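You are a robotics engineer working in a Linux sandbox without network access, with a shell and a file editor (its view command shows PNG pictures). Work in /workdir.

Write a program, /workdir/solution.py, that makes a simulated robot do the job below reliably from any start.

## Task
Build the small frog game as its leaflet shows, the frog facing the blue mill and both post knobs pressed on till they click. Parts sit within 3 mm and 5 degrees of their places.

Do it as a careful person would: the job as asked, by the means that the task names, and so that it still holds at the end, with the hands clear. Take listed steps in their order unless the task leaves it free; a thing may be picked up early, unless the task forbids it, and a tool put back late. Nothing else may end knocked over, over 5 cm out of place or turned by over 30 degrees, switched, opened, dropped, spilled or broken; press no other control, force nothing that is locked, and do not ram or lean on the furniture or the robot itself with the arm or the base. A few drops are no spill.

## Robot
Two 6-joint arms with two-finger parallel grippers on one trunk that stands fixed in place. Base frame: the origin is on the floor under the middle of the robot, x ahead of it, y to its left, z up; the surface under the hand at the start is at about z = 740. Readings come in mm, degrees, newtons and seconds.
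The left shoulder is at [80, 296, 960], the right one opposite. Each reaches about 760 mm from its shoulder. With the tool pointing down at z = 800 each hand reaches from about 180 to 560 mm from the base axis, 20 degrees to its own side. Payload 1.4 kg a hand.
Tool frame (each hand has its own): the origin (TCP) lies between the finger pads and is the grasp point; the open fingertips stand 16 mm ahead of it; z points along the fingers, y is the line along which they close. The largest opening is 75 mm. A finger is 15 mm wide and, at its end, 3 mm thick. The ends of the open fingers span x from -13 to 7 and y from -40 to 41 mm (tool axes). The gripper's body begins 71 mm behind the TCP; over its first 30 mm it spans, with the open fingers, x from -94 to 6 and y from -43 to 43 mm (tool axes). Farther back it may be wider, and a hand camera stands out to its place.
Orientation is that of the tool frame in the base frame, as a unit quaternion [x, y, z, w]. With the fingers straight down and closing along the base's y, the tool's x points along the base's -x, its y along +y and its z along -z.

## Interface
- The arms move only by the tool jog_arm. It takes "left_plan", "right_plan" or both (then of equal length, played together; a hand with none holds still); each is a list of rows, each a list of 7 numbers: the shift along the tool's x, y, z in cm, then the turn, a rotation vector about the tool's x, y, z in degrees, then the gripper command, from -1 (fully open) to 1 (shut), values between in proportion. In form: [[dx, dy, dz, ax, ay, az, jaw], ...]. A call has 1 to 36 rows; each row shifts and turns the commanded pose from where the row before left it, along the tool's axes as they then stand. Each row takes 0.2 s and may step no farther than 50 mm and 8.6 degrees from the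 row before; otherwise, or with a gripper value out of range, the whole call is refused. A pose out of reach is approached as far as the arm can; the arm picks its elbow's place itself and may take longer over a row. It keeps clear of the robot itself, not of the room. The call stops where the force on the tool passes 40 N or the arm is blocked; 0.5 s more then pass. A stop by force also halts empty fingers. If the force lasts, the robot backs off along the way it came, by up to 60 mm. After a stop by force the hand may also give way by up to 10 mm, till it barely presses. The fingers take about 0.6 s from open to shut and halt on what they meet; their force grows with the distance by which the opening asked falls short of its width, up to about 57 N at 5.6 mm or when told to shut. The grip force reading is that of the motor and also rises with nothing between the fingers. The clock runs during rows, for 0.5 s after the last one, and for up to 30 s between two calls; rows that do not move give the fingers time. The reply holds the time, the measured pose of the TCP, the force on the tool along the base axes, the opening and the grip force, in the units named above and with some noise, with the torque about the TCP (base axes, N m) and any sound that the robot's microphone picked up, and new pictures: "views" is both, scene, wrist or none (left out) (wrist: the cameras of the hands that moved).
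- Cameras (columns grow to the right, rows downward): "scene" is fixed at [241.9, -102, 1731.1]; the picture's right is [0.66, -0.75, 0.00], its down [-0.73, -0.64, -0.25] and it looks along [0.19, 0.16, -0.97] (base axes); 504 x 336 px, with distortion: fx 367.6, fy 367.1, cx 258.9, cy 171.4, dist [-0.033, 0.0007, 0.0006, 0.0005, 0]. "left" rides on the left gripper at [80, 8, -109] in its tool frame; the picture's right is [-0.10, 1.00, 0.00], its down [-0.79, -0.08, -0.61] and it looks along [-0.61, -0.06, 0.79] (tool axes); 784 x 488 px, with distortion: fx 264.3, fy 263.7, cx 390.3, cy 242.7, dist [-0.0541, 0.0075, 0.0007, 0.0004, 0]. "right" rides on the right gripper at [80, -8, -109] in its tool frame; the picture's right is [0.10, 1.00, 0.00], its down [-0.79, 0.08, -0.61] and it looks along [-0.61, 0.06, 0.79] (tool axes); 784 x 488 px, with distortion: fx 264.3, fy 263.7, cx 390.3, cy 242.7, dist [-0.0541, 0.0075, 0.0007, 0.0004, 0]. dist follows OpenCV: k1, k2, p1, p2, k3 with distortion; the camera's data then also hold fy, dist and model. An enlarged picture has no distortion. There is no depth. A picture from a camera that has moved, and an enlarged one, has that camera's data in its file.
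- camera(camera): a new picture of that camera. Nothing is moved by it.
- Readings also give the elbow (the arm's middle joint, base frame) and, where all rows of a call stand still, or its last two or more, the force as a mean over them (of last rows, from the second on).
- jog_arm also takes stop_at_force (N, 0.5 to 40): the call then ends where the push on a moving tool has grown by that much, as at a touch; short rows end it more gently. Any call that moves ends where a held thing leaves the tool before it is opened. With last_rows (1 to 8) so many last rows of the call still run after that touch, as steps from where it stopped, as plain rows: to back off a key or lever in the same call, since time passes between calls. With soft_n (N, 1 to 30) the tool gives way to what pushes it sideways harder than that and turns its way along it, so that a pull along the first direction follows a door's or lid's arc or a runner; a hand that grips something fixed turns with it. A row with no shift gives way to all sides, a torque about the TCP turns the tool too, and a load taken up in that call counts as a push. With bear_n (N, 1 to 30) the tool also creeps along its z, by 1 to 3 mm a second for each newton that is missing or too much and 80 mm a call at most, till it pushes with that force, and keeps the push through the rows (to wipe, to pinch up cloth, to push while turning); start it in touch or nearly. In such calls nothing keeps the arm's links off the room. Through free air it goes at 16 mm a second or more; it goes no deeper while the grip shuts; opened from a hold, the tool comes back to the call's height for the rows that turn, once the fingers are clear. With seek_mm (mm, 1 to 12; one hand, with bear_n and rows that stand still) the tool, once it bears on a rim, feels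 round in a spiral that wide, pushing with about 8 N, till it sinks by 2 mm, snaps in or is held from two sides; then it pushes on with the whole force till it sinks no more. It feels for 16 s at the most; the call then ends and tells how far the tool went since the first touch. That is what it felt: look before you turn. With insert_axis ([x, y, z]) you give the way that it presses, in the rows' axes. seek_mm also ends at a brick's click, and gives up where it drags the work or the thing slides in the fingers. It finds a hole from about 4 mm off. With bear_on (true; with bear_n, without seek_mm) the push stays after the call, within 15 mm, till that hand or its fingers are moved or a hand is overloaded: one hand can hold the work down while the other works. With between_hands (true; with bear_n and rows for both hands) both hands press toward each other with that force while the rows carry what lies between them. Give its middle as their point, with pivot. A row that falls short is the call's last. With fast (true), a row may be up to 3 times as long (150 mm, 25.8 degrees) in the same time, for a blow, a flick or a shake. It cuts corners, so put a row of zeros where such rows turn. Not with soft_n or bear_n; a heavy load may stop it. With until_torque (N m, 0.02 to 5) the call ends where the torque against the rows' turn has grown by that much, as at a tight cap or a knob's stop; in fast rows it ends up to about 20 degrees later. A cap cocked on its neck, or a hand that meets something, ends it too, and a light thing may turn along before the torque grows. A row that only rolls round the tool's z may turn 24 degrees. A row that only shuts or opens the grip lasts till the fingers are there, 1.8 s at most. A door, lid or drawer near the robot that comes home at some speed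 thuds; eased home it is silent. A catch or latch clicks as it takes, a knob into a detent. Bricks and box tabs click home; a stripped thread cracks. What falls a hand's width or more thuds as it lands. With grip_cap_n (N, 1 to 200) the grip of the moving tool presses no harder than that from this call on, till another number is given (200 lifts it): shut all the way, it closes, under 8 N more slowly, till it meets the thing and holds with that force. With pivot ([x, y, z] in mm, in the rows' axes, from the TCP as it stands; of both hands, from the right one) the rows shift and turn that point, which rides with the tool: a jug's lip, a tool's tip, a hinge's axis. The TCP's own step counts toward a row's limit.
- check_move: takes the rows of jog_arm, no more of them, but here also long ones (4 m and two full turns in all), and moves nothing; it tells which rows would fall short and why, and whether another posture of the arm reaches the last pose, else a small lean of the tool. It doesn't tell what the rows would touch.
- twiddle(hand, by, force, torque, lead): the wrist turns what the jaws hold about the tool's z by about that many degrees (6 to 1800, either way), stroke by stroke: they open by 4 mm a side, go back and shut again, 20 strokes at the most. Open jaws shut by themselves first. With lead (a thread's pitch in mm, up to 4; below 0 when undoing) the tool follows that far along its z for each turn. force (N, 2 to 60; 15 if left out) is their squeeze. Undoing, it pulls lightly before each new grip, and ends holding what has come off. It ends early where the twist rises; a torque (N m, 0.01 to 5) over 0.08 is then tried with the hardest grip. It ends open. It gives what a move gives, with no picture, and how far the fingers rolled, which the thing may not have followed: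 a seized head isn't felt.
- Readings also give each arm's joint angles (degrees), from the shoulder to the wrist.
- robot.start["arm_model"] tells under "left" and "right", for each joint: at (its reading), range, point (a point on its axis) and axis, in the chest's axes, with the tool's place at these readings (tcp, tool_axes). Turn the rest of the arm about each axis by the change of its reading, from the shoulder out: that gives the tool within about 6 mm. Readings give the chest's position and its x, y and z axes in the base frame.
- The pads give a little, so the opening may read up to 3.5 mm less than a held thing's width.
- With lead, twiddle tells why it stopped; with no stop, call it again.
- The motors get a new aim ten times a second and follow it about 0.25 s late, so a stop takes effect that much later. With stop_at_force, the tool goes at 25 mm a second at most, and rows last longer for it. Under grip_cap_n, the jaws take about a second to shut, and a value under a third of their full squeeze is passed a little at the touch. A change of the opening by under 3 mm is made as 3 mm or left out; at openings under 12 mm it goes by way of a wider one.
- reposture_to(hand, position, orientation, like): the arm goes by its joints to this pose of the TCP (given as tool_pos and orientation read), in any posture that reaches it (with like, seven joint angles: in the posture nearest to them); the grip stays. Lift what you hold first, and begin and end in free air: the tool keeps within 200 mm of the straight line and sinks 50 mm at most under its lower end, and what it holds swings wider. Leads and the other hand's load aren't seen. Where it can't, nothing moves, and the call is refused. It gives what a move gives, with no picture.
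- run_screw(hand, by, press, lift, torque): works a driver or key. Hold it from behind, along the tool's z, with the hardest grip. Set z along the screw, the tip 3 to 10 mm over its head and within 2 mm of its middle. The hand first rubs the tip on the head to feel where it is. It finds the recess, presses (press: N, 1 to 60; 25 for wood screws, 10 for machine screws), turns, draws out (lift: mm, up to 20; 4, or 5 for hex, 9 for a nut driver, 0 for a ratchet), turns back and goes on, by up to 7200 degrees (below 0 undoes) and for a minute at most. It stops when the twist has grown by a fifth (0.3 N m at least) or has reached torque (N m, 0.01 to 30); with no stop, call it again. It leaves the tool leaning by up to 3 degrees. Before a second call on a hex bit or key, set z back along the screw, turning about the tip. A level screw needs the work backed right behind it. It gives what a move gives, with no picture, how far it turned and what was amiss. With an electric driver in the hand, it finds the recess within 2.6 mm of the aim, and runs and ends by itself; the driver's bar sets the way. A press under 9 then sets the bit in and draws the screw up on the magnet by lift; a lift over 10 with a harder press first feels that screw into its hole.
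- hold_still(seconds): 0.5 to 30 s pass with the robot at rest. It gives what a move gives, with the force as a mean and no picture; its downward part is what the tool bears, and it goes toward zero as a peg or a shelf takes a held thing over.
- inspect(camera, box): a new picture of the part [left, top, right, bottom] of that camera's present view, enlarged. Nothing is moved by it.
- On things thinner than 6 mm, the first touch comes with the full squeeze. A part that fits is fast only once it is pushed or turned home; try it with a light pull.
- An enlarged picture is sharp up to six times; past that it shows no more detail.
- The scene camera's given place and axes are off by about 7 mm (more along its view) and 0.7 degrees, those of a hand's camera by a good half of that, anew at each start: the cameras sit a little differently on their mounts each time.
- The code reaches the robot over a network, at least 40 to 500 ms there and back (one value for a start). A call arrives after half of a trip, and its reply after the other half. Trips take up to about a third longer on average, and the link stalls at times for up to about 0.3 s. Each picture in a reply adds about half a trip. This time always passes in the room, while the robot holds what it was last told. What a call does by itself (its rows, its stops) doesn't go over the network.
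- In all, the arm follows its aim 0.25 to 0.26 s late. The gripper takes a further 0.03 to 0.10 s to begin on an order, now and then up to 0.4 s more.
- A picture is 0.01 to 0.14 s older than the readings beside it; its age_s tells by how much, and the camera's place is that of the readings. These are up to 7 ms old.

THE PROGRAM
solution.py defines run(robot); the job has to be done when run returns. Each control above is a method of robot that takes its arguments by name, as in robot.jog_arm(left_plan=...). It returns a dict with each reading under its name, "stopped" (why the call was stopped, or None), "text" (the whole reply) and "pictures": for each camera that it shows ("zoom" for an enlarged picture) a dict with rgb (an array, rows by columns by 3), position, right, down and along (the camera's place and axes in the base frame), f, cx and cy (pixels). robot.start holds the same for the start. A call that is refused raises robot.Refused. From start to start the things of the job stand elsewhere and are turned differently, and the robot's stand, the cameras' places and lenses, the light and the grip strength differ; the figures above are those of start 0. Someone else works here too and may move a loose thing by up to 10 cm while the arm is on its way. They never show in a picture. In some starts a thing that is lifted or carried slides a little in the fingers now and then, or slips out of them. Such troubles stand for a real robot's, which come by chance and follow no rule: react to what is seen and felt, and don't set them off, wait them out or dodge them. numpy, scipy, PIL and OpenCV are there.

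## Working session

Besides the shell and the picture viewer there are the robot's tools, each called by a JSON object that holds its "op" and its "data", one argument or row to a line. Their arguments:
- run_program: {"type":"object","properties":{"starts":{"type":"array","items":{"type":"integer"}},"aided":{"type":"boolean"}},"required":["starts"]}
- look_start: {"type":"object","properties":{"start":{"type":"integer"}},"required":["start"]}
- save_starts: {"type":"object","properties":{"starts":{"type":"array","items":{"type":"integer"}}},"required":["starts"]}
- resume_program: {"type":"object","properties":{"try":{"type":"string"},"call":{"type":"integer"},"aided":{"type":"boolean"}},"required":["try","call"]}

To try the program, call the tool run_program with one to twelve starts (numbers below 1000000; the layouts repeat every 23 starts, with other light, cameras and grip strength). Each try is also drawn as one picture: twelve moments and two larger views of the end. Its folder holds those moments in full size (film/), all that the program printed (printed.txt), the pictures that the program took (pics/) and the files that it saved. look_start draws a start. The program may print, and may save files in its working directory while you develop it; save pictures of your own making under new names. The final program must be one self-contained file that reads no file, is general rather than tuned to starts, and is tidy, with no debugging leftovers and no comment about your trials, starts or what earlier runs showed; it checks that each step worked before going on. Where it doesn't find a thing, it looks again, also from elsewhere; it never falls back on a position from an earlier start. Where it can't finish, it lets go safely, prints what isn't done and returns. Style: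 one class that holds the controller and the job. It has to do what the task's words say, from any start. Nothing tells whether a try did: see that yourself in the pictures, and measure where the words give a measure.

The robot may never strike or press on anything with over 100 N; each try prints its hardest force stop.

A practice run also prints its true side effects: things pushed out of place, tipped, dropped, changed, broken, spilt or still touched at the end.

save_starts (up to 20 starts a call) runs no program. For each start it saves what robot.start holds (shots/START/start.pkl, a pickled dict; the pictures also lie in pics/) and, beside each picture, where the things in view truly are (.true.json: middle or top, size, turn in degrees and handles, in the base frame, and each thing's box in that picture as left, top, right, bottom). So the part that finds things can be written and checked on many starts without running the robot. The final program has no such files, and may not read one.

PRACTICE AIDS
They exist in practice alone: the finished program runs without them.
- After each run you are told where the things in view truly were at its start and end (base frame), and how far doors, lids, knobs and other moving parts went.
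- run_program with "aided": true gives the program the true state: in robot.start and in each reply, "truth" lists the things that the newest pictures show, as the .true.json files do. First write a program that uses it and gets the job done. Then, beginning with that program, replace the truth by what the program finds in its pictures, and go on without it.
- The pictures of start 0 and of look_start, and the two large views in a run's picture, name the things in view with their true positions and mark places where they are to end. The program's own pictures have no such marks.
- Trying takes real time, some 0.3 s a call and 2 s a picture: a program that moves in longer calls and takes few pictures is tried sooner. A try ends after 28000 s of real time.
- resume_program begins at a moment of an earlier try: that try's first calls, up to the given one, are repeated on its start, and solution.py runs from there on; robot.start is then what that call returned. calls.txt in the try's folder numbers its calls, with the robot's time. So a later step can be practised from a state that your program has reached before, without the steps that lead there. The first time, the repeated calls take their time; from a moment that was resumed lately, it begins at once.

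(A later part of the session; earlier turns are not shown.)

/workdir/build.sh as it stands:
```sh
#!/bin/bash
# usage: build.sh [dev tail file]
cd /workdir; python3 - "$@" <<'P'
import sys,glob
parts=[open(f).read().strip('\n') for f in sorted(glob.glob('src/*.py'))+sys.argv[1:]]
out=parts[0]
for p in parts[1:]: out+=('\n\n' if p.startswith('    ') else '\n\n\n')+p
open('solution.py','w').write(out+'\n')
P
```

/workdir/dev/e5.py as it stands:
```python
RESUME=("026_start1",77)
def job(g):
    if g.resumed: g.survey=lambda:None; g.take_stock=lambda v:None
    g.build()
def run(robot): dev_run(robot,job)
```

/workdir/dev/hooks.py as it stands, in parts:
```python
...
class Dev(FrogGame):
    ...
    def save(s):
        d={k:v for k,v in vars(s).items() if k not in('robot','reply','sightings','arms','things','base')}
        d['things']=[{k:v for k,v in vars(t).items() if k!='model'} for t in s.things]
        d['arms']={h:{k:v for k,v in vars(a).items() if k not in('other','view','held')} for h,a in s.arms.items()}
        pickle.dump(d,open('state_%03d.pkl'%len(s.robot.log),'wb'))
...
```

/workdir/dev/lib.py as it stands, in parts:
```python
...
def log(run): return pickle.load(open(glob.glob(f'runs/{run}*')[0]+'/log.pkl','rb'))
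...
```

```bash
cd /workdir && sed -n 62,140p src/g_robot.py; cat src/k_job.py
```

```text
        """Leads the joints through the path, a row a step, aiming ahead by their friction. Tells whether it ran to its end."""
        turned_at, aims = arm.joints, []
        for joints in path:
            moving = np.abs(joints - turned_at) > 0.1
            arm.sense = np.where(moving, np.sign(joints - turned_at), arm.sense)
            turned_at = np.where(moving, joints, turned_at)
            aims.append(tool_at(arm.name, joints + arm.bias + arm.sense * (FRICTION + PLAY)))
        rows = []
        for aim in aims:
            count = int(max(np.array(apart(arm.aim, aim)) / (48, 8.3))) + 1
            for goal in between(arm.aim, aim, np.arange(1, count + 1) / count):
                step, arm.aim = inverse(arm.aim) @ goal, goal
                rows.append([*(step[:3, 3] / 10).tolist(), *turn_of(step).tolist(), arm.jaw])
        for first in range(0, len(rows), 36):
            if not self.jog(arm, rows[first:first + 36], **options):
                return False
        return True

    def jog(self, arm, rows, **options):
        self.note(self.robot.jog_arm(**{arm.name + "_plan": rows}, **options))
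        self.clicked |= "click" in self.reply["text"]
        if self.reply["stopped"] or "out of reach" in self.reply["text"]:
            arm.aim, arm.adrift, arm.sense = arm.read, True, np.zeros(6)
            if arm.held and "left the tool" in self.reply["text"]:
                self.lose(arm.held, "has slipped out of the fingers")
            return False
        return True

    def anchor(self, arm):
        """After a stop the robot's aim is not known exactly: sets it anew, to where the arm stands."""
        if arm.adrift:
            try:
                aim = arm.read
                self.note(self.robot.reposture_to(hand=arm.name, position=aim[:3, 3].tolist(), like=list(arm.angles),
                                                  orientation=Rotation.from_matrix(aim[:3, :3]).as_quat().tolist()))
                arm.aim, arm.adrift, arm.sense = aim, False, np.zeros(6)
            except self.robot.Refused:
                pass

    def learn_bias(self, arm, wanted, rate):
        arm.bias = np.clip(arm.bias + rate * (wanted - arm.joints), -1.5, 1.5)

    def set_gap(self, arm, gap):
        arm.jaw = float(np.clip(1 - 2 * gap / WIDEST, -1, 1))
        self.jog(arm, [[0, 0, 0, 0, 0, 0, arm.jaw]] * 2)

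    # ------------------------------------------------------------ keeping clear

    def others(self, thing):
        return [other for other in self.things if other is not thing]

    def room(self, balls, things, beyond=16.0):
        """The least room between each set of balls (..., n, 4) and the things, the table and the trunk, up to beyond."""
        points, radii = balls[..., :3], balls[..., 3]
        room = np.minimum(points[..., 2] - TABLE, beyond + radii)
        low, high = points.reshape(-1, 3).min(0), points.reshape(-1, 3).max(0)
        for thing in things:
            middle, reach = carry(thing.pose, thing.model.middle), thing.model.radius + beyond + radii.max()
            if norm(middle - np.clip(middle, low, high)) < reach:
                inside = carry(inverse(thing.pose), points)
                near = (np.abs(inside - thing.model.middle) < (thing.model.high - thing.model.middle + beyond + radii[..., None])).all(-1)
                if near.any():
                    room[near] = np.minimum(room[near], distance_to(thing.model, inside[near]))
        room = np.minimum(room, norm(np.maximum(points - TRUNK[0], 0) * (1, 0, 1)))
        return (room - radii).min(-1)

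    def room_on(self, arm, joints):
        """The least room round the arm and its load at each of these postures."""
        load = carry(arm.grip, arm.held.model.skin[::2]) if arm.held else None
        return np.minimum(self.room(hand_at(self.tool(arm, joints), arm.gap, load), self.others(arm.held)),
                          room_between({arm.name: joints, arm.other.name: arm.other.joints}))

    def steps(self, arm, corners, length):
        """Postures along straight joint moves through the corners, so many mm (or a sixth as many degrees) apart."""
        fine = np.vstack([np.linspace(a, b, 40)[:-1] for a, b in zip(corners, corners[1:])] + [corners[-1]])
        tools = tool_at(arm.name, fine)
        far, angle = apart(tools[:-1], tools[1:])
        way = np.r_[0, np.cumsum(np.maximum(far, 6 * angle) + 1e-6)]
        marks = np.linspace(0, way[-1], int(way[-1] / length) + 2)
    # ------------------------------------------------------------ the job

    def to_do(self):
        """The kinds of the parts that are not yet in their places, in the leaflet's order."""
        seated = [thing.kind for thing in self.things if thing.seat is not None]
        return [kind for k, kind in enumerate(ORDER) if ORDER[:k + 1].count(kind) > seated.count(kind)]

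    def put(self, thing, aside=False, coming=()):
        """Takes the held part to its seat, or else to the table."""
        move = self.plan(thing, aside, coming)
        if move is None:
            raise Trouble("there is nowhere to put the %s" % thing.kind)
        if move.seat is None:
            self.set_down(move)
        else:
            self.seat(move)

    def fetch(self, things, aside=False, coming=()):
        """Takes the easiest of these parts and puts it where it has to go next."""
        moves = [move for move in (self.plan(thing, aside, coming) for thing in things) if move]
        if not moves:
            raise Trouble("no hand can get at the %s" % things[0].kind)
        move = min(moves, key=lambda move: move.cost)
        self.pick(move)
        self.put(move.thing, aside, coming)

    def step(self):
        """Does the next thing that the job needs."""
        kind = self.to_do()[0]
        held = [arm.held for arm in self.arms.values() if arm.held]
        if held:
            self.put(held[0], held[0].kind != kind or self.setbacks > 1)
        elif self.missing():
            self.search(self.lost_at)
            if self.missing():
                raise Trouble("not found: " + ", ".join(self.missing()))
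        else:
            in_the_way = self.shut_in(kind) if self.setbacks < 3 else None
            self.fetch([in_the_way] if in_the_way else self.loose(kind), bool(in_the_way))

    def back_off(self):
        """Takes each hand that is close to something straight back or up, whichever gives it more room."""
        for arm in self.arms.values():
            tool = self.tool(arm)
            if self.room_on(arm, arm.joints[None])[0] < 8 or arm.adrift:
                goals = np.array([raised(tool, 25), raised(tool, 10)] + ([] if arm.held else [tool @ BACK, raised(tool @ BACK, 15)]))
                joints = self.joints(arm, goals)
                good = leeway(arm.name, joints) > -1
                if good.any():
                    halves = self.joints(arm, between(tool, goals[good], 0.4))
                    self.glide(arm, [goals[good][(self.room_on(arm, joints[good]) + 2 * self.room_on(arm, halves)).argmax()]])

    def build(self):
        """Builds the game, step by step; after a setback it tries again, in other ways."""
        self.take_stock(self.survey())
        for _ in range(70):
            left = len(self.to_do())
            if not left or self.setbacks > 7:
                break
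            try:
                if self.setbacks:
                    self.back_off()
                self.step()
            except (Trouble, self.robot.Refused) as trouble:
                print("Setback:", trouble)
                self.setbacks += 1
            if len(self.to_do()) < left:
                self.setbacks = 0
        for arm in self.arms.values():
            self.park(arm)
        print("Not done: " + ", ".join(self.to_do()) if self.to_do() else "The game is built.")
```

```bash
cd /workdir && cat src/j_hands.py src/h_map.py
```

```text
    # ------------------------------------------------------------ taking and putting

    def approach(self, arm, goal):
        """Goes to where the goal can be looked at from a safe distance, and follows the base if it has been moved.

        Returns the view from there.
        """
        self.park(arm.other)
        inward = unit((SHOULDER[arm.name] - goal[:3, 3]) * (1, 1, 0))
        stands = self.joints(arm, np.array([pose(up * Z + back * inward) @ goal for up, back in (
            (70, 15), (70, 45), (45, 10), (45, 35), (70, 80), (25, 5), (25, 25), (10, 10))]))
        stands = stands[leeway(arm.name, stands) > 2]
        stands = stands[self.room_on(arm, stands) > 9] if len(stands) else stands
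        self.travel(arm, stands[0] if len(stands) else self.joints(arm, goal))
        view, before = self.see(arm), self.base.pose
        if self.base_shows(view) > 60:
            self.base_in(view)
        if max(np.array(apart(before, self.base.pose)) / (8, 4)) > 1:
            raise Trouble("the base has been moved")
        return view

    def close_views(self, arm, thing):
        """Views that show the part well from where the arm stands."""
        if thing.model.radius < 50:
            return [self.zoom(arm, carry(thing.pose, thing.model.middle), thing.model.radius + 12)]
        return [self.see(arm)]

    def confirm(self, thing, views, slack):
        """Refines the part's pose on the views. A part that is not there is taken off the map."""
        sights = [self.sight(view, thing) for view in views]
        starts = [thing.pose] + ([shifted_to_match(views[-1], thing.model, thing.pose, slack * views[-1].focal[0] / 150)] if slack > 6 else [])
        result = best_fit(thing.model, starts, sights, slack, STANDING, 800, True)
        print("confirm", thing.kind, round(result.share, 2), result.points, offset(thing.pose, result.pose))  # DEV
        if result.share < 0.22 and result.points > 30:
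            self.lose(thing, "is not where it was")
        before, thing.pose = thing.pose, result.pose
        if max(np.array(apart(*(at @ pose(thing.model.middle) for at in (before, thing.pose)))) / (10, 10)) > 1:
            raise Trouble("the %s has been moved" % thing.kind)

    def pick(self, move):
        """Grips the part and lifts it free."""
        arm, thing, grip = move.arm, move.thing, move.grip
        thing.pose = move.start
        self.park(arm.other)
        self.set_gap(arm, opening_for(grip.width))
        views = [self.approach(arm, thing.pose @ grip.pose @ BACK)]
        views = self.close_views(arm, thing) if thing.model.radius < 50 else views
        self.confirm(thing, views, 9)
        self.travel(arm, self.joints(arm, thing.pose @ grip.pose @ BACK))
        self.confirm(thing, views + self.close_views(arm, thing), 6)
        goal = thing.pose @ grip.pose
        self.home_in(arm, goal @ pose(-16 * Z), goal[:3, 2], [0 * Z], 2.0)
        for _ in range(3):
            if not self.glide(arm, [goal], 5):
                raise Trouble("the %s hand was stopped at the %s" % (arm.name, thing.kind))
            miss = apart(self.tool(arm), goal)[0]
            self.learn_bias(arm, self.joints(arm, goal), 0.6)
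            if miss < 1.8:
                break
        at = inverse(self.tool(arm)) @ thing.pose
        self.set_gap(arm, 0)
        print("gripped", thing.kind, grip.width, arm.gap, round(miss, 1))  # DEV
        if arm.gap < 3 or grip.square and not -7 < arm.gap - grip.width < 10:
            self.set_gap(arm, opening_for(grip.width))
            self.glide(arm, [goal @ BACK])
            self.lose(thing, "was not between the fingers as it should be")
        rise = self.rise(thing)
        arm.held, arm.grip, arm.width, thing.seat = thing, at, max(arm.gap + 2, grip.width * grip.square), None
        if not self.glide(arm, [raised(self.tool(arm), rise)]):
            raise Trouble("the %s does not come free" % thing.kind)
        squared = moved(np.eye(4), offset(np.eye(4), at @ grip.pose) * (1, 0, 1, 0, 1, 0)) @ inverse(grip.pose)
        arm.guesses = [squared, at]
        self.check_grip(arm)

    def check_grip(self, arm, views=None):
        """Measures how the part lies in the hand. If it is not as it was taken, it is looked for as if it had slid."""
        thing, model, tool = arm.held, arm.held.model, self.tool(arm)
        if arm.gap < min(arm.width - 8, 3.5):
            self.lose(thing, "has slipped out of the fingers")
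        sights = [self.sight(view, thing) for view in views or self.close_views(arm, thing)]
        axes = block_diag(tool[:3, :3], tool[:3, :3])
        doubt = axes @ np.diag(np.array([2.5, 1.2, 2.5, 2.5, 4, 2.5]) ** -2) @ axes.T
        result = best_fit(model, tool @ np.array(arm.guesses), sights, 3, doubt, 900, True)
        if result.share < 0.6:
            near = tool @ pose(2 * np.array([X, -X, Y, -Y])) @ arm.guesses[0]
            result = max(result, best_fit(model, near, sights, 3, doubt, 900, True), key=lambda result: result.score)
        if result.share < 0.4:
            slid = [tool @ pose((x, 0, z), turn(a * Y)) @ arm.grip for x, z, a in
                    ((0, 0, -28), (0, 0, -12), (0, 0, 0), (0, 0, 12), (0, 0, 28), (-7, 0, 0), (7, 0, 0), (0, 7, 0))]
            rough = fit(model, best_fit(model, slid, sights, 8, (8, 15), 400, True).pose, sights, 2, doubt, 900, True)
            print("  slid?", round(result.share, 2), round(rough.share, 2), offset(arm.grip, inverse(tool) @ rough.pose))  # DEV
            if rough.share > result.share + 0.15 and rough.score > 1.25 * result.score:
                result, arm.guesses = rough, [inverse(tool) @ rough.pose]
        print("  in hand", round(result.share, 2), result.points, offset(arm.grip @ pose(model.middle), inverse(tool) @ result.pose @ pose(model.middle)))  # DEV
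        arm.grip, thing.pose = inverse(tool) @ result.pose, result.pose

    def lower(self, arm, goal, height, step=3.0):
        """Aims the held part at so many mm over its goal; tells how high over it it has come."""
        self.glide(arm, [raised(goal, height) @ inverse(arm.grip)], step)
        return carry(arm.held.pose, arm.held.model.middle)[2] - carry(goal, arm.held.model.middle)[2]

    def let_go(self, arm):
        """Opens the fingers where the part stands and backs off from it."""
        self.relax(arm)
        thing, arm.held = arm.held, None
        self.set_gap(arm, opening_for(arm.width))
        self.glide(arm, [self.tool(arm) @ BACK])
        return thing

    def set_down(self, move):
        """Puts the held part on the table."""
        arm, goal = move.arm, move.goal
        self.approach(arm, raised(goal, 25) @ inverse(arm.grip))
        self.travel(arm, self.joints(arm, raised(goal, 25) @ inverse(arm.grip)))
        self.check_grip(arm)
        self.home_in(arm, raised(goal, 8) @ inverse(arm.grip), -Z, carry(arm.grip, arm.held.model.corners), 2.0)
        for height in (-4, -8, -12):
            if self.lower(arm, goal, height) > height + 4.5:
                break
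        thing = self.let_go(arm)
        self.confirm(thing, self.close_views(arm, thing), 7)
        thing.pose = settled(thing.model, thing.pose)

    def sight_seat(self, arm, seat):
        """The base's pose as the camera has it from here, most exactly near the seat. Also measures the grip anew."""
        thing, wide = arm.held, self.see(arm)
        close = self.close_views(arm, thing) if thing.model.radius < 50 else []
        self.check_grip(arm, close or [wide])
        at = self.base_in(wide)
        if at is None:
            raise Trouble("the base is not in sight")
        return fit(self.base.model, at, [self.sight(view, self.base) for view in [wide] + close], 2, (3, 1), 1500, True).pose

    def seat(self, move):
        """Lines the held part up over its seat and lowers it into it."""
        arm, thing, model = move.arm, move.thing, move.thing.model

        def hover():
            return raised(base @ move.goal, model.lift + HOVER) @ inverse(arm.grip)

        base = self.base.pose
        self.approach(arm, raised(hover(), 3))
        self.check_grip(arm)
        base = self.base.pose
        self.travel(arm, self.joints(arm, raised(hover(), 3)))
        feet = model.corners[carry(move.goal, model.corners)[:, 2] < carry(move.goal, model.corners)[:, 2].min() + 14]
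        for attempt in range(4):
            for _ in range(3):
                base = self.sight_seat(arm, move.goal)
                misses = norm((carry(thing.pose, feet) - carry(base @ move.goal, feet))[:, :2]).max()
                print("hover", thing.kind, offset(base @ move.goal, thing.pose), round(misses, 2))  # DEV
                if misses < 0.9:
                    break
                self.home_in(arm, hover(), -Z, carry(arm.grip, feet), 0.7)
            goal = base @ move.goal
            height = self.lower(arm, goal, model.lift - 9, 2.0)
            print("entered", round(height, 1), offset(goal, thing.pose), arm.force)  # DEV
            if height < model.lift - 3:
                for aim in (-3, -8):
                    height = self.lower(arm, goal, aim, 4.0)
                    print("lowered", round(height, 1), offset(goal, thing.pose), arm.force)  # DEV
                    if height < 1.2:
                        break
                if thing.kind == "knob":
                    height = self.press(arm, goal)
                if height < 2:
                    self.let_go(arm)
                    thing.pose, thing.seat = self.base.pose @ move.goal, move.seat
                    return self.check_seat(arm, thing)
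            self.glide(arm, [raised(hover(), 3)])
        raise Trouble("the %s does not go into its place" % thing.kind)

    def press(self, arm, goal):
        """Presses the held knob on till it clicks; tells how high over its seat it then is."""
        self.clicked = False
        for aim in range(-8, -40, -5):
            height = self.lower(arm, goal, aim)
            print("press", aim, round(height, 1), offset(goal, arm.held.pose), arm.force, self.reply["text"][-150:])  # DEV
            if self.clicked or arm.adrift:
                break
        return 0.0 if self.clicked else height

    def check_seat(self, arm, thing):
        """Makes sure by sight that the part sits in its place."""
        wide = self.see(arm)
        views = [wide] + (self.close_views(arm, thing) if thing.model.radius < 50 else [])
        base = self.base_in(wide)
        base = self.base.pose if base is None else base
        wanted = base @ inverse(self.base.pose) @ thing.pose
        result = fit(thing.model, wanted, [self.sight(view, thing) for view in views[-1:]], 4, (3, 4), 900, True)
        middle = pose(thing.model.middle)
        print("seated", thing.kind, round(result.share, 2), result.points, offset(wanted @ middle, result.pose @ middle))  # DEV

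    def pull_base(self, shift):
        """Hooks the shut fingertips into a round hole of the deck and draws the base by the shift."""
        hole = max((carry(self.base.pose, (x, y, DECK)) for x, y in ROUND_HOLES), key=lambda point: point @ shift)
        tools = pose(hole - 8 * Z, TURNS[TURNS[:, 2, 2] < -0.85]) @ pose(-15.5 * Z)
        options = []
        for arm in self.arms.values():
            costs = sum(ease(arm.name, arm.errors, pose(k * shift) @ tools, 40) for k in (0, 1)) + 8 * tools[:, 2, 2]
            good = np.flatnonzero(np.isfinite(costs))
            if len(good):
                rooms = np.minimum(*(self.room(hand_at(pose(k * shift + 18 * Z) @ tools[good], 0), world)
                                     for k, world in ((0, self.things), (1, self.others(self.base)))))
                options += [(cost, arm.name, k) for cost, k, room in zip(costs[good], good, rooms) if room > 7]
        if not options:
            raise Trouble("no hand can get hold of the base")
        _, hand, k = min(options)
        arm, hook = self.arms[hand], inverse(self.base.pose) @ tools[k]
        self.park(arm.other)
        self.set_gap(arm, 0)
        self.approach(arm, raised(self.base.pose @ hook, 30))
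        self.travel(arm, self.joints(arm, raised(self.base.pose @ hook, 30)))
        start = self.base_in(self.see(arm))
        if start is None:
            raise Trouble("the base is not in sight")
        self.home_in(arm, start @ hook, -Z, [0 * Z], 4)
        origin, length, way = self.tool(arm)[:3, 3], norm(shift) + 7, unit(shift)
        aim = length
        for _ in range(3):
            self.glide(arm, [pose(aim * way) @ start @ hook], 5)
            short = length - (self.tool(arm)[:3, 3] - origin) @ way
            print("pull", aim, short, arm.force)  # DEV
            if short < 3 or arm.adrift:
                break
            aim += short
        self.glide(arm, [pose(-5 * way) @ self.tool(arm), pose(50 * Z - 5 * way) @ self.tool(arm)])
        self.move_base(pose(shift) @ self.base.pose)
        self.base_in(self.see(arm))
    # ------------------------------------------------------------ the map of the table

    def loose(self, kind):
        return [thing for thing in self.things if thing.kind == kind and thing.seat is None]

    def missing(self):
        """The kinds of the parts that are not on the map, each as often as it is lacking."""
        return [kind for k, kind in enumerate(ORDER) if ORDER[:k + 1].count(kind) > sum(t.kind == kind for t in self.things)]

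    def lose(self, thing, how):
        """Takes a part off the map, to be looked for round its last place."""
        self.things, self.lost_at = self.others(thing), thing.pose[:3, 3]
        for arm in self.arms.values():
            arm.held = None if arm.held is thing else arm.held
        raise Trouble("the %s %s" % (thing.kind, how))

    def find_standing(self, model, views):
        """The pose in which the views show a large thing standing on the table, or None."""
        sights = [self.sight(view) for view in views]
        starts = standing_poses(model, views, [(self.base.model, self.base.pose)], 3)
        best = max((fit(model, start, sights, 10, count=300) for start in starts), key=lambda result: result.share * result.score)
        return levelled(best.pose) if best.share > 0.28 else None

    def find_boards(self, views):
        """Finds the boards' holder and what stands in each of its slots."""
        holder = self.find_standing(BOARDS, views)
        if holder is not None:
            boards = [self.add(kind, holder @ slot) for slot, kind in zip(SLOTS, ("side board", "side board", "back board"))]
            self.add("board holder", holder)
            for board in boards:
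                sights = [self.sight(view, board) for view in views]
                results = [fit(board.model, board.pose @ half, sights, 4, (2, 1), 300) for half in HALF_TURN]
                board.pose = max(results, key=lambda result: result.score).pose

    def spots_of(self, kinds, views):
        """Where the views show the colours of these parts, on the table or on the base: the likeliest places first."""
        def over_base(points):
            return (np.abs(carry(inverse(self.base.pose), points)[..., :2]) < self.base.model.high[:2]).all(-1)

        spots = []
        for colour in sorted({KIT[kind].colour_of for kind in kinds}):
            covers = [(t.model, t.pose) for t in self.things if t.model.colour_of == colour or t.model.high[2] > 60]
            alike = [(shape([p]), t.pose) for t in self.things for p in t.model.pieces if p.colour == colour or t is self.base and p.colour == WOOD]
            found = colour_spots(views, colour, covers, 0, lambda points: ~over_base(points))
            found += [(point, 0.6 * strength) for point, strength in colour_spots(views, colour, alike, DECK, over_base)]
            found = [(point, strength * ramp(min(norm(point - at) for at in SHOULDER.values()), 760, 660)
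                      * ramp(norm(point - self.base.pose[:3, 3]), 620, 380)) for point, strength in found]
            found.sort(key=lambda spot: -spot[1])
            wanted = sum(KIT[kind].colour_of == colour for kind in kinds)
            spots += [Record(colour=colour, point=point, rank=k - wanted, views=[]) for k, (point, strength) in enumerate(found) if strength > 0.12]
        return spots

    def find_parts(self, views):
        """Looks closely at the spots where the views may show the missing parts, and maps those that it recognises."""
        spots = self.spots_of(self.missing(), views)
        for ranks in (range(-9, 0), range(0, 2), range(2, 5)):
            sizes = {KIT[kind].colour_of: max(44, 1.1 * KIT[kind].radius) for kind in sorted(self.missing(), key=lambda kind: KIT[kind].radius)}
            batch = [spot for spot in spots if spot.rank in ranks and spot.colour in sizes]
            if not batch:
                continue
            for arm, quality in self.tour(np.array([spot.point for spot in batch]), 2):
                for spot in itertools.compress(batch, quality > 0.15):
                    spot.views.append(self.zoom(arm, spot.point, sizes[spot.colour] + 4))
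            results = []
            for spot in batch:
                sights = [self.sight(view) for view in spot.views[-3:]]
                covers = [(t.model, t.pose) for t in self.things if t.model.colour_of == spot.colour]
                blobs = [blob for blob in (blob_at(sight, spot.colour, spot.point, sizes[spot.colour], covers) for sight in sights) if blob.mask.any()]
                kinds = [kind for kind in dict.fromkeys(ORDER) if KIT[kind].colour_of == spot.colour and KIT[kind].radius < sizes[spot.colour]]
                if blobs:
                    results.append(max(((recognise(KIT[kind], spot.point, blobs, sights, self.things), kind) for kind in kinds), key=lambda pair: pair[0].merit))
            for result, kind in sorted(results, key=lambda pair: -pair[0].merit):
                middle = carry(result.pose, KIT[kind].middle)
                print("spot", kind, round(result.merit, 2), middle.round())  # DEV
                if kind in self.missing() and result.merit > 0.22 and all(
                        norm(middle - carry(t.pose, t.model.middle)) > 15 for t in self.things if t.kind == kind):
                    self.add(kind, settled(KIT[kind], result.pose))

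    def take_stock(self, views):
        """Maps the holders and all parts, and the bare table between them."""
        self.find_boards(views)
        for kind in ("rail", "peg holder"):
            at = self.find_standing(KIT[kind], views)
            if at is not None:
                self.add(kind, at)
        self.find_parts(views)
        self.bare = bare_table(views, self.things)

    def search(self, near):
        """Looks anew for the missing parts: round the point, then all over the table."""
        grid = table_grid(45).reshape(-1, 3)
        grid = grid[(grid[:, 0] > 180) & (grid[:, 0] < 700) & (np.abs(grid[:, 1]) < 450)]
        for points, most in ((grid[norm(grid[:, :2] - near[:2]) < 150], 4), (grid, 9)):
            views = [self.see(arm) for arm, _ in self.tour(points, 3, most=most)]
            self.check_map(views)
            self.find_parts(views)
            if not self.missing():
                return

    def check_map(self, views):
        """Follows the base and the holders if they have been moved, and forgets the parts that are no longer in their places."""
        if not any(self.base_in(view) is not None for view in sorted(views, key=self.base_shows, reverse=True)[:3]):
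            return
        for thing in list(self.things):
            sights = [self.sight(view, thing) for view in views]
            if thing is self.base or thing.seat is not None or thing.kind == "board holder" or any(arm.held is thing for arm in self.arms.values()):
                continue
            result = fit(thing.model, thing.pose, sights, 5, (3, 3), 300)
            if result.points > 60 and result.share < 0.2:
                self.things = self.others(thing)
                at = self.find_standing(thing.model, views) if hasattr(thing.model, "slices") else None
                if at is not None:
                    self.add(thing.kind, at)

    def base_shows(self, view):
        """How many points of the base's outline the view should show."""
        return len(visible_outline(view, self.base.model, inverse(view.camera) @ self.base.pose, view.hand, 200).points)

    def base_in(self, view):
        """The base's pose as this view has it, or None. The map follows it if it has been moved."""
        at = self.find_base(view)
        if at is not None and max(np.array(apart(self.base.pose, levelled(at))) / (3, 1.2)) > 1:
            print("base moved", offset(self.base.pose, at))  # DEV
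            self.move_base(levelled(at))
        return at
```

```bash
cd /workdir && cat src/i_plan.py dev/lib.py dev/sh.py
```

```text
    # ------------------------------------------------------------ planning

    def strain(self, arm, model, grips, at, lift, world, care=1.0):
        """What each grip costs with the part at that pose, for the arm's posture and for want of room.

        Of the poses that look the same the best is taken; these are returned too. care scales the least margins.
        """
        tools = (at @ model.same)[:, None] @ grips.pose
        costs = ease(arm.name, arm.errors, tools, lift, 2.5 * care)
        for width in np.unique(grips.width):
            rooms, wide = np.where(np.isfinite(costs) & (grips.width == width), 99.0, -99.0), opening_for(width)
            for rise, back, gap in ((0, 0, wide), (0, 0, width), (0, 0.5, wide), (0, 1, wide), (min(lift / 2, 16), 0, width), (lift, 0, width)):
                good = rooms > 2 * care - 0.5
                if good.any():
                    balls = hand_at(raised(tools[good], rise) @ pose(back * BACK[:3, 3]), gap)
                    rooms[good] = np.minimum(rooms[good], self.room(balls, world, 7))
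            good = rooms > 2 * care - 0.5
            if good.any():
                between_arms = room_between({arm.name: joints_for(arm.name, tools[good]), arm.other.name: PARKED[arm.other.name]})
                rooms[good] = np.minimum(rooms[good], np.nan_to_num(between_arms, nan=99) - 10)
            costs += np.where(grips.width != width, 0, np.where(rooms > 2 * care - 0.5, 3 * ramp(rooms, 6.5, 1.5) ** 2, np.inf))
        return costs.min(0), at @ model.same[costs.argmin(0)]

    def takes(self, thing, world):
        """The grips worth trying on the part, what taking it with each costs each arm, and the part's poses that go with them."""
        def judged(grips):
            costs, poses = zip(*(self.strain(arm, thing.model, grips, thing.pose, self.rise(thing), world) for arm in self.arms.values()))
            whim = self.random.uniform(0, min(self.setbacks, 3), (len(grips.cost), 2))
            return Record(**vars(grips), take=np.stack(costs, 1) + grips.cost[:, None] + whim, start=np.stack(poses, 1))

        grips = judged(grips_of(thing.kind))
        if grips.take.min() > 3 and thing.model.radius < 50:
            askew = judged(grips_of(thing.kind, True))
            askew.take += 1
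            grips = joined(grips, rows_of(askew, np.unique(np.argsort(askew.take, 0)[:20])))
        return grips

    def built_up_to(self, kind):
        """Stand-ins for the parts that will be on the base before this kind."""
        return [Record(model=KIT[earlier], pose=self.base.pose @ seat)
                for earlier in set(ORDER[:ORDER.index(kind)]) for seat in KIT[earlier].seats]

    def free_seats(self, kind):
        return [k for k in range(len(KIT[kind].seats)) if not any(t.kind == kind and t.seat == k for t in self.things)]

    def resting_places(self, thing, world, count=260):
        """Poses in which the part could be put on the bare table, with what each costs."""
        model, grid = thing.model, table_grid(4.0)
        inland = ndimage.distance_transform_edt(self.bare) * 4
        rests = [(spin(rest), cost) for rest, cost in model.rests if cost < 5]
        cells = np.argwhere(inland > 12)
        poses, costs = [], []
        for cell in cells[self.random.integers(len(cells), size=12 * count)] if len(cells) else []:
            rest, cost = rests[self.random.integers(len(rests))]
            at = spin(self.random.uniform(0, 360) * Z) @ rest @ pose(-model.middle)
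            poses.append(pose(grid[tuple(cell)] - carry(at, model.corners)[:, 2].min() * Z) @ at)
            costs.append(cost)
        poses = np.reshape(poses, (-1, 4, 4))
        points = carry(poses, model.skin[::len(model.skin) // 80 + 1])
        cells = np.clip((points[..., :2] - grid[0, 0, :2]) / 4, 0, np.array(inland.shape) - 1).astype(int)
        rooms = np.full(len(poses), 40.0)
        for other in world:
            rooms = np.minimum(rooms, distance_to(other.model, carry(inverse(other.pose), points)).min(-1))
        good = np.flatnonzero((rooms > 14) & (inland[cells[..., 0], cells[..., 1]].min(-1) > 4))[:count]
        return poses[good], np.array(costs)[good] + 1.5 * ramp(rooms[good], 40, 14)

    def plan(self, thing, aside=False, coming=()):
        """The first move of the cheapest way to take the part to a seat, directly or by way of the table; None if there is none.

        With aside, the part is put on the table in any case, clear of what is coming. A part in a hand starts from there.
        """
        model, arms, seats = thing.model, list(self.arms.values()), self.free_seats(thing.kind)
        later = self.others(thing) + self.built_up_to(thing.kind) + list(coming)
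        base = next((other.pose for other in coming if other.model is self.base.model), self.base.pose)
        holder = next((arm for arm in arms if arm.held is thing), None)
        if holder:
            grips = joined(grips_of(thing.kind), Record(pose=[inverse(holder.grip)], width=[holder.width], depth=[0], cost=[0], square=[True]))
            grips.take, grips.start = np.full((len(grips.cost), 2), np.inf), np.zeros((len(grips.cost), 2, 4, 4))
            grips.take[-1, arms.index(holder)] = 0
        else:
            grips = self.takes(thing, self.others(thing))
        take = grips.take.T

        def strains(at, lift, world):
            found = [self.strain(arm, model, grips, at, lift, world) for arm in arms]
            if holder:
                costs, poses = found[arms.index(holder)]
                costs[-1:], poses[-1:] = self.strain(holder, model, rows_of(grips, [-1]), at, lift, world, 0.2)
            return [np.array(column) for column in zip(*found)]

        def move(a, g, cost, goal, seat):
            return Record(thing=thing, arm=arms[a], grip=rows_of(grips, g), start=grips.start[g, a], cost=cost, goal=goal, seat=seat)

        at_base = [other for other in later if other is not self.base or base is self.base.pose]
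        seat_costs, seat_poses = map(np.array, zip(*(strains(base @ model.seats[k], model.lift + HOVER + 3, at_base) for k in seats)))
        put = np.where(grips.square, seat_costs.min(0), np.inf)
        a, g = np.unravel_index((take + put).argmin(), take.shape)
        k = seat_costs[:, a, g].argmin()
        best = None if aside or np.isinf((take + put)[a, g]) else move(a, g, (take + put)[a, g], inverse(base) @ seat_poses[k, a, g], seats[k])
        if best and best.cost < REGRIP or np.isinf(take.min()) or np.isinf(put.min()) and not (holder or aside):
            return best
        places, place_costs = self.resting_places(thing, later)
        lowest = hand_balls(40)[ConvexHull(hand_balls(40)[:, :3]).vertices]
        holds = np.full((len(places),) + take.shape, np.inf)
        for same in model.same[::len(model.same) // 9 + 1]:
            tools = (places @ same)[:, None] @ grips.pose
            high = (tools[..., 2, :3] @ lowest[:, :3].T - lowest[:, 3]).min(-1) + tools[..., 2, 3] > TABLE
            for a, arm in enumerate(arms):
                holds[:, a][high] = np.minimum(holds[:, a][high], ease(arm.name, arm.errors, tools[high], 30) + 0.3)
        checked, again = {}, np.where(grips.square & (grips.depth > 0), grips.cost, np.inf)
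        for _ in range(min(40, len(places))):
            stops = holds + (REGRIP + place_costs)[:, None, None] / 2
            left = (stops + again + put).min((1, 2))
            for _ in range(2):
                left = (stops + again + np.minimum(put, (stops + left[:, None, None]).min(0))).min((1, 2))
            totals = take + stops + np.minimum(left, 50 if holder or aside else np.inf)[:, None, None]
            i, a, g = np.unravel_index(totals.argmin(), totals.shape)
            if totals[i, a, g] >= (best.cost if best else np.inf):
                break
            if i in checked:
                return move(a, g, totals[i, a, g], checked[i][a, g], None)
            holds[i], checked[i] = strains(places[i], 30, later)
        return best

    def rise(self, thing):
        """How far the part has to be lifted to come free."""
        over_base = (np.abs(carry(inverse(self.base.pose) @ thing.pose, thing.model.middle)[:2]) < self.base.model.high[:2]).all()
        return max(30, thing.model.lift + 12 if over_base else 0)

    def shut_in(self, kind):
        """A later part that would be hard to get at once this kind is on the base, or None."""
        coming = [Record(model=KIT[kind], pose=self.base.pose @ seat) for seat in KIT[kind].seats]
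        for thing in self.things:
            if thing.kind in ORDER and thing.kind != kind and thing.seat is None and norm(thing.pose[:2, 3] - self.base.pose[:2, 3]) < 260:
                before, after = (self.takes(thing, self.others(thing) + more).take.min() for more in ([], coming))
                if after > before + 1.5:
                    return thing
        return None
import sys,glob,pickle,json,time,os
os.chdir('/workdir'); sys.path.insert(0,'/workdir')
for f in sorted(glob.glob('src/*.py')):
    if not os.path.basename(f)[0]>'g': exec(compile(open(f).read(),f,'exec'))
if glob.glob('src/h*.py'): exec(compile('\n\n'.join(open(f).read() for f in sorted(glob.glob('src/[g-z]*.py'))),'robot','exec'))
np.set_printoptions(precision=2, suppress=True, linewidth=190)
def overlay(view,items,hand=[]):
    im=np.clip(view.rgb,0,255).astype(np.uint8).copy()
    for m,at in items:
        l=visible_outline(view,m,at,[(a,b) for a,b in items if b is not at]+hand,1500); u=project(view,l.points)
        for (x,y),k in zip(u,l.kind): cv2.circle(im,(int(x*16),int(y*16)),8,[(0,255,255),(255,255,255),(255,128,255)][k],-1,cv2.LINE_AA,4)
    return im
def tiles(ims,cols,size,name='pics/b.png'):
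    ims=[cv2.resize(np.uint8(np.clip(i,0,255)),size,interpolation=cv2.INTER_AREA) for i in ims]
    while len(ims)%cols: ims.append(ims[0]*0)
    cv2.imwrite(name,np.vstack([np.hstack(ims[k:k+cols]) for k in range(0,len(ims),cols)])[...,::-1])
def load_survey(path):
    D=pickle.load(open(path+'/survey.pkl','rb')); st=pickle.load(open(path+'/log.pkl','rb'))[0]; bal={}
    for h in HANDS: bal[h]=grey_balance(make_view(st['pictures'][h]),pose(st[h+'_tool_pos'],Rotation.from_quat(st[h+'_orientation']).as_matrix()))
    def un(d):
        v=Record(**d); v.rgb=make_view(dict(st['pictures']['left'],rgb=d['rgb']),bal[d['arm']]).rgb; v.like=likeness(v.rgb); v.hand=[(gripper(75),inverse(d['mount']))]; v.free=np.float32(1-sheet(v,*v.hand[0],3)); return v
    D['views']=[un(d) for d in D['views']]; D['zooms']=[(k,un(d)) for k,d in D['zooms']]; D['start']=st; return D
PAL=np.array([(0,255,0),(255,0,0),(255,255,0),(0,0,255),(255,255,255),(110,60,20)])
def unpack(d):
    v=Record(**d); v.rgb=make_view(dict(rgb=d['raw'],right=X,down=Y,along=Z,f=1,cx=0,cy=0,position=0*Z),d['balance']).rgb; v.like=likeness(v.rgb)
    v.hand=[(gripper(round(d['gap'])),inverse(d['mount']))]; v.free=np.float32(1-sheet(v,*v.hand[0],3)); return v
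def shots(run): return pickle.load(open(glob.glob(f'runs/{run}*')[0]+'/shots.pkl','rb'))
def log(run): return pickle.load(open(glob.glob(f'runs/{run}*')[0]+'/log.pkl','rb'))
def drawn(d,things=None,label=True):
    v=unpack(d); im=overlay(v,[(KIT[k],inverse(v.camera)@p) for k,p in (d['things'] if things is None else things)],v.hand)
    if label: cv2.putText(im,str(d['call']),(8,40),0,1.3,(255,255,255),3)
    return im
def replay(run,upto=99):
    st,L=log(run); S=shots(run); g=FrogGame(Record(start=st)); V=[]
    for d in [d for d in S if d['dist'] is not None][2:upto]:
        v=unpack(d); a=v.arm=g.arms[d['arm']]; a.view=v
        if not any(w.arm is a for w in V): a.mount=d['mount']
        v.camera=g.camera(a,v.joints); V.append(v); yield g,v
def desc(p): return '(%.1f %.1f %.1f y%.1f t%.1f)'%(*p[:3,3],np.degrees(np.arctan2(p[1,0],p[0,0])),np.degrees(np.arccos(np.clip(p[2,2],-1,1))))
def state(run,call=None):
    d=glob.glob(f'runs/{run}*')[0]; f=sorted(glob.glob(d+'/state_*.pkl')); f=f[-1] if call is None else d+'/state_%03d.pkl'%call
    g=FrogGame(Record(start=log(run)[0])); D=pickle.load(open(f,'rb'))
    for h,a in D.pop('arms').items(): vars(g.arms[h]).update(a)
    g.things=[Record(model=KIT[t['kind']],**t) for t in D.pop('things')]; g.base=[t for t in g.things if t.kind=='base'][0]; vars(g).update(D); return g
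def shot(run,call):
    d=[d for d in shots(run) if d['call']==call][0]; v=unpack(d); v.things=d['things']; return v
def thing_in(v,kind,k=None):
    c=[i for i,(kk,p) in enumerate(v.things) if kk==kind]
    i=c[k] if k is not None else min(c,key=lambda i:norm(project(v,carry(inverse(v.camera)@v.things[i][1],KIT[kind].middle))-v.size/2))
    return v.things[i][1],(v,v.camera,[(m,v.camera@a) for m,a in v.hand]+[(KIT[kk],p) for j,(kk,p) in enumerate(v.things) if j!=i])
def crop(v,kind,at,size=480,draw=True,r=1.0):
    m=KIT[kind]; a=inverse(v.camera)@at; im=overlay(v,[(m,a)] if draw else [],v.hand); u=project(v,carry(a,m.corners)); c=(u.min(0)+u.max(0))/2; h=(u.max(0)-u.min(0)).max()/2*r+12
    s=size/2/h; return cv2.warpAffine(im,np.array([[s,0,size/2-s*c[0]],[0,s,size/2-s*c[1]]]),(size,size),flags=cv2.INTER_CUBIC)
# usage: sh.py run call call ... [-r raw]
exec(open('/workdir/dev/lib.py').read())
run=sys.argv[1]; S=shots(run); raw='-r' in sys.argv; A=[a for a in sys.argv[2:] if a!='-r']
if not A: print([(d['call'],'z' if d['dist'] is None else 'w',d['arm'][0],(d['held'] or '')[:4]) for d in S if d['call']>55]); sys.exit()
ims=[]
for c in A:
    d=[d for d in S if d['call']==int(c)][0]; ims.append(drawn(d,[] if raw else None))
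tiles(ims,2 if len(ims)<=4 else 3,(784,488) if len(ims)<=4 else (640,398))
```

```bash
cd /workdir && python3 - <<'P'
s=open('dev/hooks.py').read()
s=s.replace("if k not in('robot','reply','sightings','arms','things','base')}","if k not in('robot','reply','sightings','arms','things','base') and not callable(v)}")
open('dev/hooks.py','w').write(s)
P
./build.sh dev/hooks.py dev/e5.py && python3 -c "import ast;ast.parse(open('solution.py').read())"
```

```text
(no output)
```

{"op": "resume_program", "data": {
  "try": "026_start1",
  "call": 77
}}

```text
start 1: the program ran to its end; ended at 480 s after 152 calls; force stops 0; side effects: none; picture: runs/029_start1/film.png
truly, at the start (base frame, mm): small frog game base middle [455.0, -80.0, 818.0], turned -90.0 degrees; brass frog middle [308.0, -13.0, 777.0], turned -76.0 degrees; blue mill middle [510.0, -351.0, 753.0], turned 38.0 degrees; yellow bridge middle [431.0, -336.0, 760.0], turned -166.0 degrees; sloping side board middle [457.0, 72.0, 785.0], turned 9.0 degrees; yellow bridge middle [647.0, -306.0, 760.0], turned 126.0 degrees; sloping side board middle [451.0, 109.0, 785.0], turned 9.0 degrees; lettered back board middle [445.0, 147.0, 794.0], turned 9.0 degrees; top rail middle [316.0, -44.0, 746.0], turned -83.0 degrees; yellow sun middle [371.0, -356.0, 766.0], turned -135.0 degrees; post knob middle [504.0, 253.0, 753.0], turned 42.0 degrees; post knob middle [595.0, 32.0, 753.0], turned 137.0 degrees; brass follower middle [340.0, 500.0, 745.0], turned -90.0 degrees; peg holder middle [415.0, -260.0, 752.0], turned -90.0 degrees; piston wing nut middle [430.0, 470.0, 751.0], turned -90.0 degrees; piston spacer middle [340.0, 600.0, 752.0], turned -90.0 degrees
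truly, at the end (base frame, mm): small frog game base middle [455.0, -80.0, 818.0], turned -90.0 degrees; brass frog middle [480.0, -80.0, 797.0], turned -90.0 degrees; blue mill middle [404.0, -80.0, 807.0], turned 90.0 degrees; yellow bridge middle [405.0, -138.0, 794.0], turned -90.0 degrees; sloping side board middle [457.0, 72.0, 785.0], turned 9.0 degrees; yellow bridge middle [469.0, -366.0, 746.0], turned 169.0 degrees; sloping side board middle [451.0, 109.0, 785.0], turned 9.0 degrees; lettered back board middle [445.0, 147.0, 794.0], turned 9.0 degrees; top rail middle [316.0, -44.0, 746.0], turned -83.0 degrees; yellow sun middle [371.0, -356.0, 766.0], turned -135.0 degrees; post knob middle [504.0, 253.0, 753.0], turned 42.0 degrees; post knob middle [595.0, 32.0, 753.0], turned 137.0 degrees; peg holder middle [415.0, -260.0, 752.0], turned -90.0 degrees; board holder middle [451.0, 109.0, 754.0], turned 9.0 degrees; scrap tray middle [550.0, 470.0, 753.0], turned -90.0 degrees

== call 119 t=242 cpu=43 PICK mill right w25 d4 sq1 c0.8 tilt 0 from (511 -356 740 y38 t0) to 0
confirm mill 0.73 419 [-1.2  1.1 -1.2  0.3 -0.   0.1]
confirm mill 0.74 844 [ 0.2  0.  -0.7  0.1 -0.2 -0. ]
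gripped mill 25.4 24.3 1.7
  in hand 0.67 386 [-0.  -1.3 -0.1  0.9  0.3 -0.1]
  in hand 0.73 388 [-0.2  0.1 -0.2  0.1 -0.1  0.2]
  in hand 0.74 389 [ 0.  -0.   0.2 -0.1  0.3  0. ]
hover mill [ 0.9 -0.5 16.7 -0.4  0.1  0.2] 1.11
  in hand 0.75 388 [ 0.  -0.   0.   0.   0.2  0. ]
hover mill [-0.3 -1.7 14.7 -0.4 -0.1  0.1] 1.79
  in hand 0.74 389 [ 0.  0.  0. -0.  0. -0.]
hover mill [ 0.8  0.3 13.5 -0.4 -0.5  0.5] 1.02
entered 1.7 [-0.1 -0.8  1.7  0.  -0.3 -0.2] [-1.3, -1.5, 0.6]
lowered -1.0 [-0.5  0.9 -1.  -0.  -0.2  0.1] [-3.5, -2.5, -0.4]
seated mill 0.23 488 [-1.2  0.4 -0.8 -2.1 -4.4  2.4]
== call 156 t=304 cpu=67 PICK bridge right w12 d4 sq1 c0.0 tilt 0 from (431 -341 740 y13 t0) to 0
confirm bridge 0.8 439 [ 0.5 -0.5 -0.6  0.1 -0.8 -0.2]
confirm bridge 0.78 846 [ 0.1  0.4 -0.7  0.2 -0.1  0.1]
gripped bridge 12.0 11.2 1.2
  in hand 0.74 273 [-0.3 -0.  -0.3  0.9  0.7 -0.1]
  in hand 0.73 274 [-0.8  0.1  1.3 -0.3  0.4  0.3]
  in hand 0.72 274 [ 0.6  0.1 -1.3 -0.  -0.2 -0.6]
hover bridge [-0.9 -1.4 19.1 -0.1  0.2  0.9] 1.91
  in hand 0.69 274 [-0.1 -0.   0.2 -0.1  0.   0.2]
hover bridge [-0.9  2.6 16.9  0.3  0.1 -0.4] 2.84
  in hand 0.68 272 [-0.2 -0.   0.4  0.   0.2  0.3]
hover bridge [ 0.4 -0.  15.9  0.1  0.1 -0.5] 0.68
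entered 2.1 [-0.5  0.5  2.1 -0.1 -0.2  0.4] [-0.1, -0.9, 1.1]
lowered -1.1 [-0.6  0.6 -1.1 -0.2 -0.1  0.2] [0.5, 0.6, 3.2]
seated bridge 0.79 423 [-0.7  0.  -0.5 -0.3 -0.1  0.3]
== call 192 t=368 cpu=92 PICK bridge right w46 d4 sq1 c6.6 tilt 32 from (648 -312 740 y-55 t0) to (456 -356 740 y-171 t0)
confirm bridge 0.68 483 [-1.7  2.7 -1.1  0.3 -0.1  0.2]
confirm bridge 0.53 1002 [ 0.2 -2.  -0.1  0.1 -0.2 -0.2]
gripped bridge 46.0 45.2 3.5
  in hand 0.58 485 [ 0.1  2.5 -0.  -0.3 -2.4 -0.7]
  in hand 0.69 485 [ 0.1 -0.1  0.1  0.1 -0.1 -0.1]
confirm bridge 0.04 517 [-0.6  0.3  0.2 -0.   0.1  0.1]
Setback: the bridge is not where it was
spot bridge 0.74 [ 469. -372.  745.]
Setback: no hand can get at the bridge
Setback: no hand can get at the bridge
Setback: no hand can get at the bridge
Setback: no hand can get at the bridge
Setback: no hand can get at the bridge
Setback: no hand can get at the bridge
Setback: no hand can get at the bridge
Not done: bridge, side board, side board, back board, rail, knob, knob, sun
end call 229 t=480 cpu=161
```

```bash
cd /workdir && export OMP_NUM_THREADS=1; python3 dev/sh.py 029; python3 - <<'P'
exec(open('dev/lib.py').read())
st,L=log('029')
for i,(n,k,o,a) in enumerate(L):
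    if i>=205 and i<222:
        print(i+1,n,len(k.get('right_plan',[])),o.get('right_tool_pos'),o.get('right_finger_gap'),o.get('right_ft_force'),o.get('stopped'), [l for l in o['text'].split('\n') if 'sound' in l or 'heard' in l])
P
```

```text
[(78, 'w', 'l', ''), (79, 'w', 'r', ''), (83, 'w', 'r', ''), (84, 'z', 'r', ''), (86, 'z', 'r', ''), (91, 'z', 'r', 'frog'), (93, 'w', 'r', 'frog'), (94, 'z', 'r', 'frog'), (96, 'w', 'r', 'frog'), (97, 'z', 'r', 'frog'), (102, 'w', 'r', 'frog'), (103, 'z', 'r', 'frog'), (108, 'w', 'r', 'frog'), (109, 'z', 'r', 'frog'), (118, 'w', 'r', ''), (119, 'z', 'r', ''), (122, 'w', 'r', ''), (123, 'z', 'r', ''), (125, 'z', 'r', ''), (131, 'z', 'r', 'mill'), (133, 'w', 'r', 'mill'), (134, 'z', 'r', 'mill'), (136, 'w', 'r', 'mill'), (137, 'z', 'r', 'mill'), (141, 'w', 'r', 'mill'), (142, 'z', 'r', 'mill'), (147, 'w', 'r', 'mill'), (148, 'z', 'r', 'mill'), (155, 'w', 'r', ''), (156, 'z', 'r', ''), (159, 'w', 'r', ''), (160, 'z', 'r', ''), (162, 'z', 'r', ''), (167, 'z', 'r', 'brid'), (169, 'w', 'r', 'brid'), (170, 'z', 'r', 'brid'), (172, 'w', 'r', 'brid'), (173, 'z', 'r', 'brid'), (178, 'w', 'r', 'brid'), (179, 'z', 'r', 'brid'), (184, 'w', 'r', 'brid'), (185, 'z', 'r', 'brid'), (191, 'w', 'r', ''), (192, 'z', 'r', ''), (195, 'w', 'r', ''), (196, 'z', 'r', ''), (198, 'z', 'r', ''), (205, 'z', 'r', 'brid'), (207, 'w', 'r', 'brid'), (209, 'z', 'r', 'brid'), (216, 'z', 'r', ''), (218, 'w', 'r', ''), (220, 'w', 'r', ''), (222, 'w', 'r', ''), (224, 'w', 'r', ''), (226, 'z', 'r', ''), (228, 'z', 'r', '')]
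206 jog_arm 11 [461.1, -344.3, 868.9] 45.2 [5.7, -1.2, -1.5] None []
207 camera 0 None None None None []
208 jog_arm 5 [477.0, -344.6, 802.4] 45.2 [-1.4, -0.4, 1.7] None []
209 inspect 0 None None None None []
210 jog_arm 5 [476.2, -343.3, 784.2] 45.2 [-1.6, 0.1, 0.4] None []
211 jog_arm 4 [476.6, -344.4, 775.3] 45.2 [-4.5, 1.0, 3.4] None []
212 jog_arm 3 [477.3, -343.8, 775.2] 45.2 [-2.2, -0.4, 5.0] None []
213 jog_arm 1 [478.0, -345.9, 776.4] 45.2 [1.1, -0.6, -0.1] None []
214 jog_arm 2 [478.5, -346.1, 776.1] 62.3 [1.7, 0.0, -0.6] None []
215 jog_arm 5 [476.3, -361.6, 800.3] 62.3 [0.4, 0.2, -1.9] None []
216 inspect 0 None None None None []
217 jog_arm 10 [523.2, -236.3, 957.6] 62.3 [0.2, 0.6, -0.3] None []
218 camera 0 None None None None []
219 jog_arm 10 [398.6, -363.0, 984.9] 62.3 [3.9, 0.4, 1.2] None []
220 camera 0 None None None None []
221 jog_arm 16 [409.3, -265.9, 967.5] 62.3 [0.6, 0.2, 0.1] None []
222 camera 0 None None None None []
```

View /workdir/runs/029_start1/film.png

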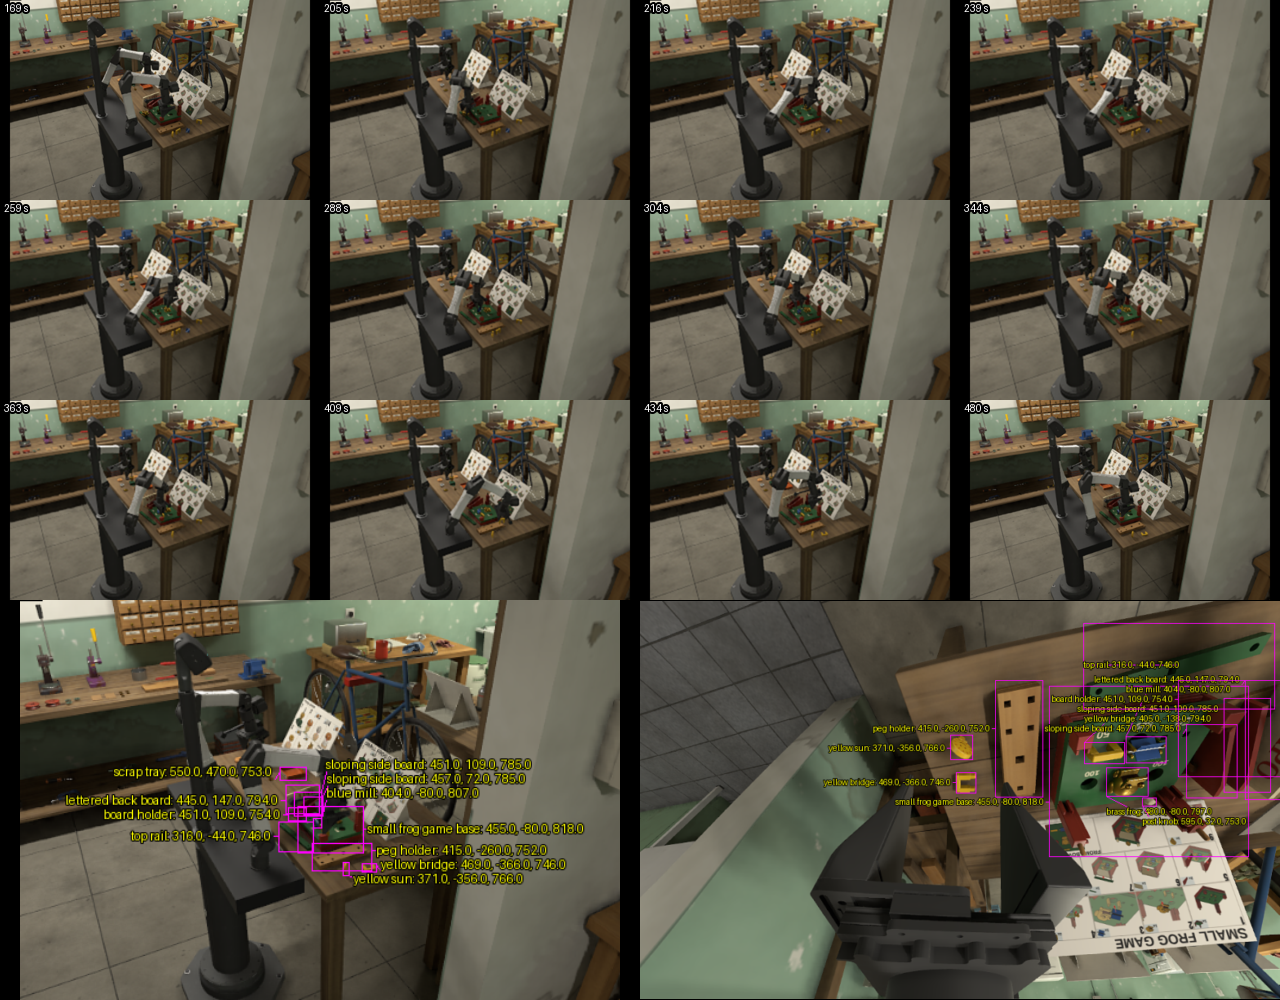

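```bash
cd /workdir && export OMP_NUM_THREADS=1; python3 dev/sh.py 029 205 209 216 226
```

```text
(no output)
```

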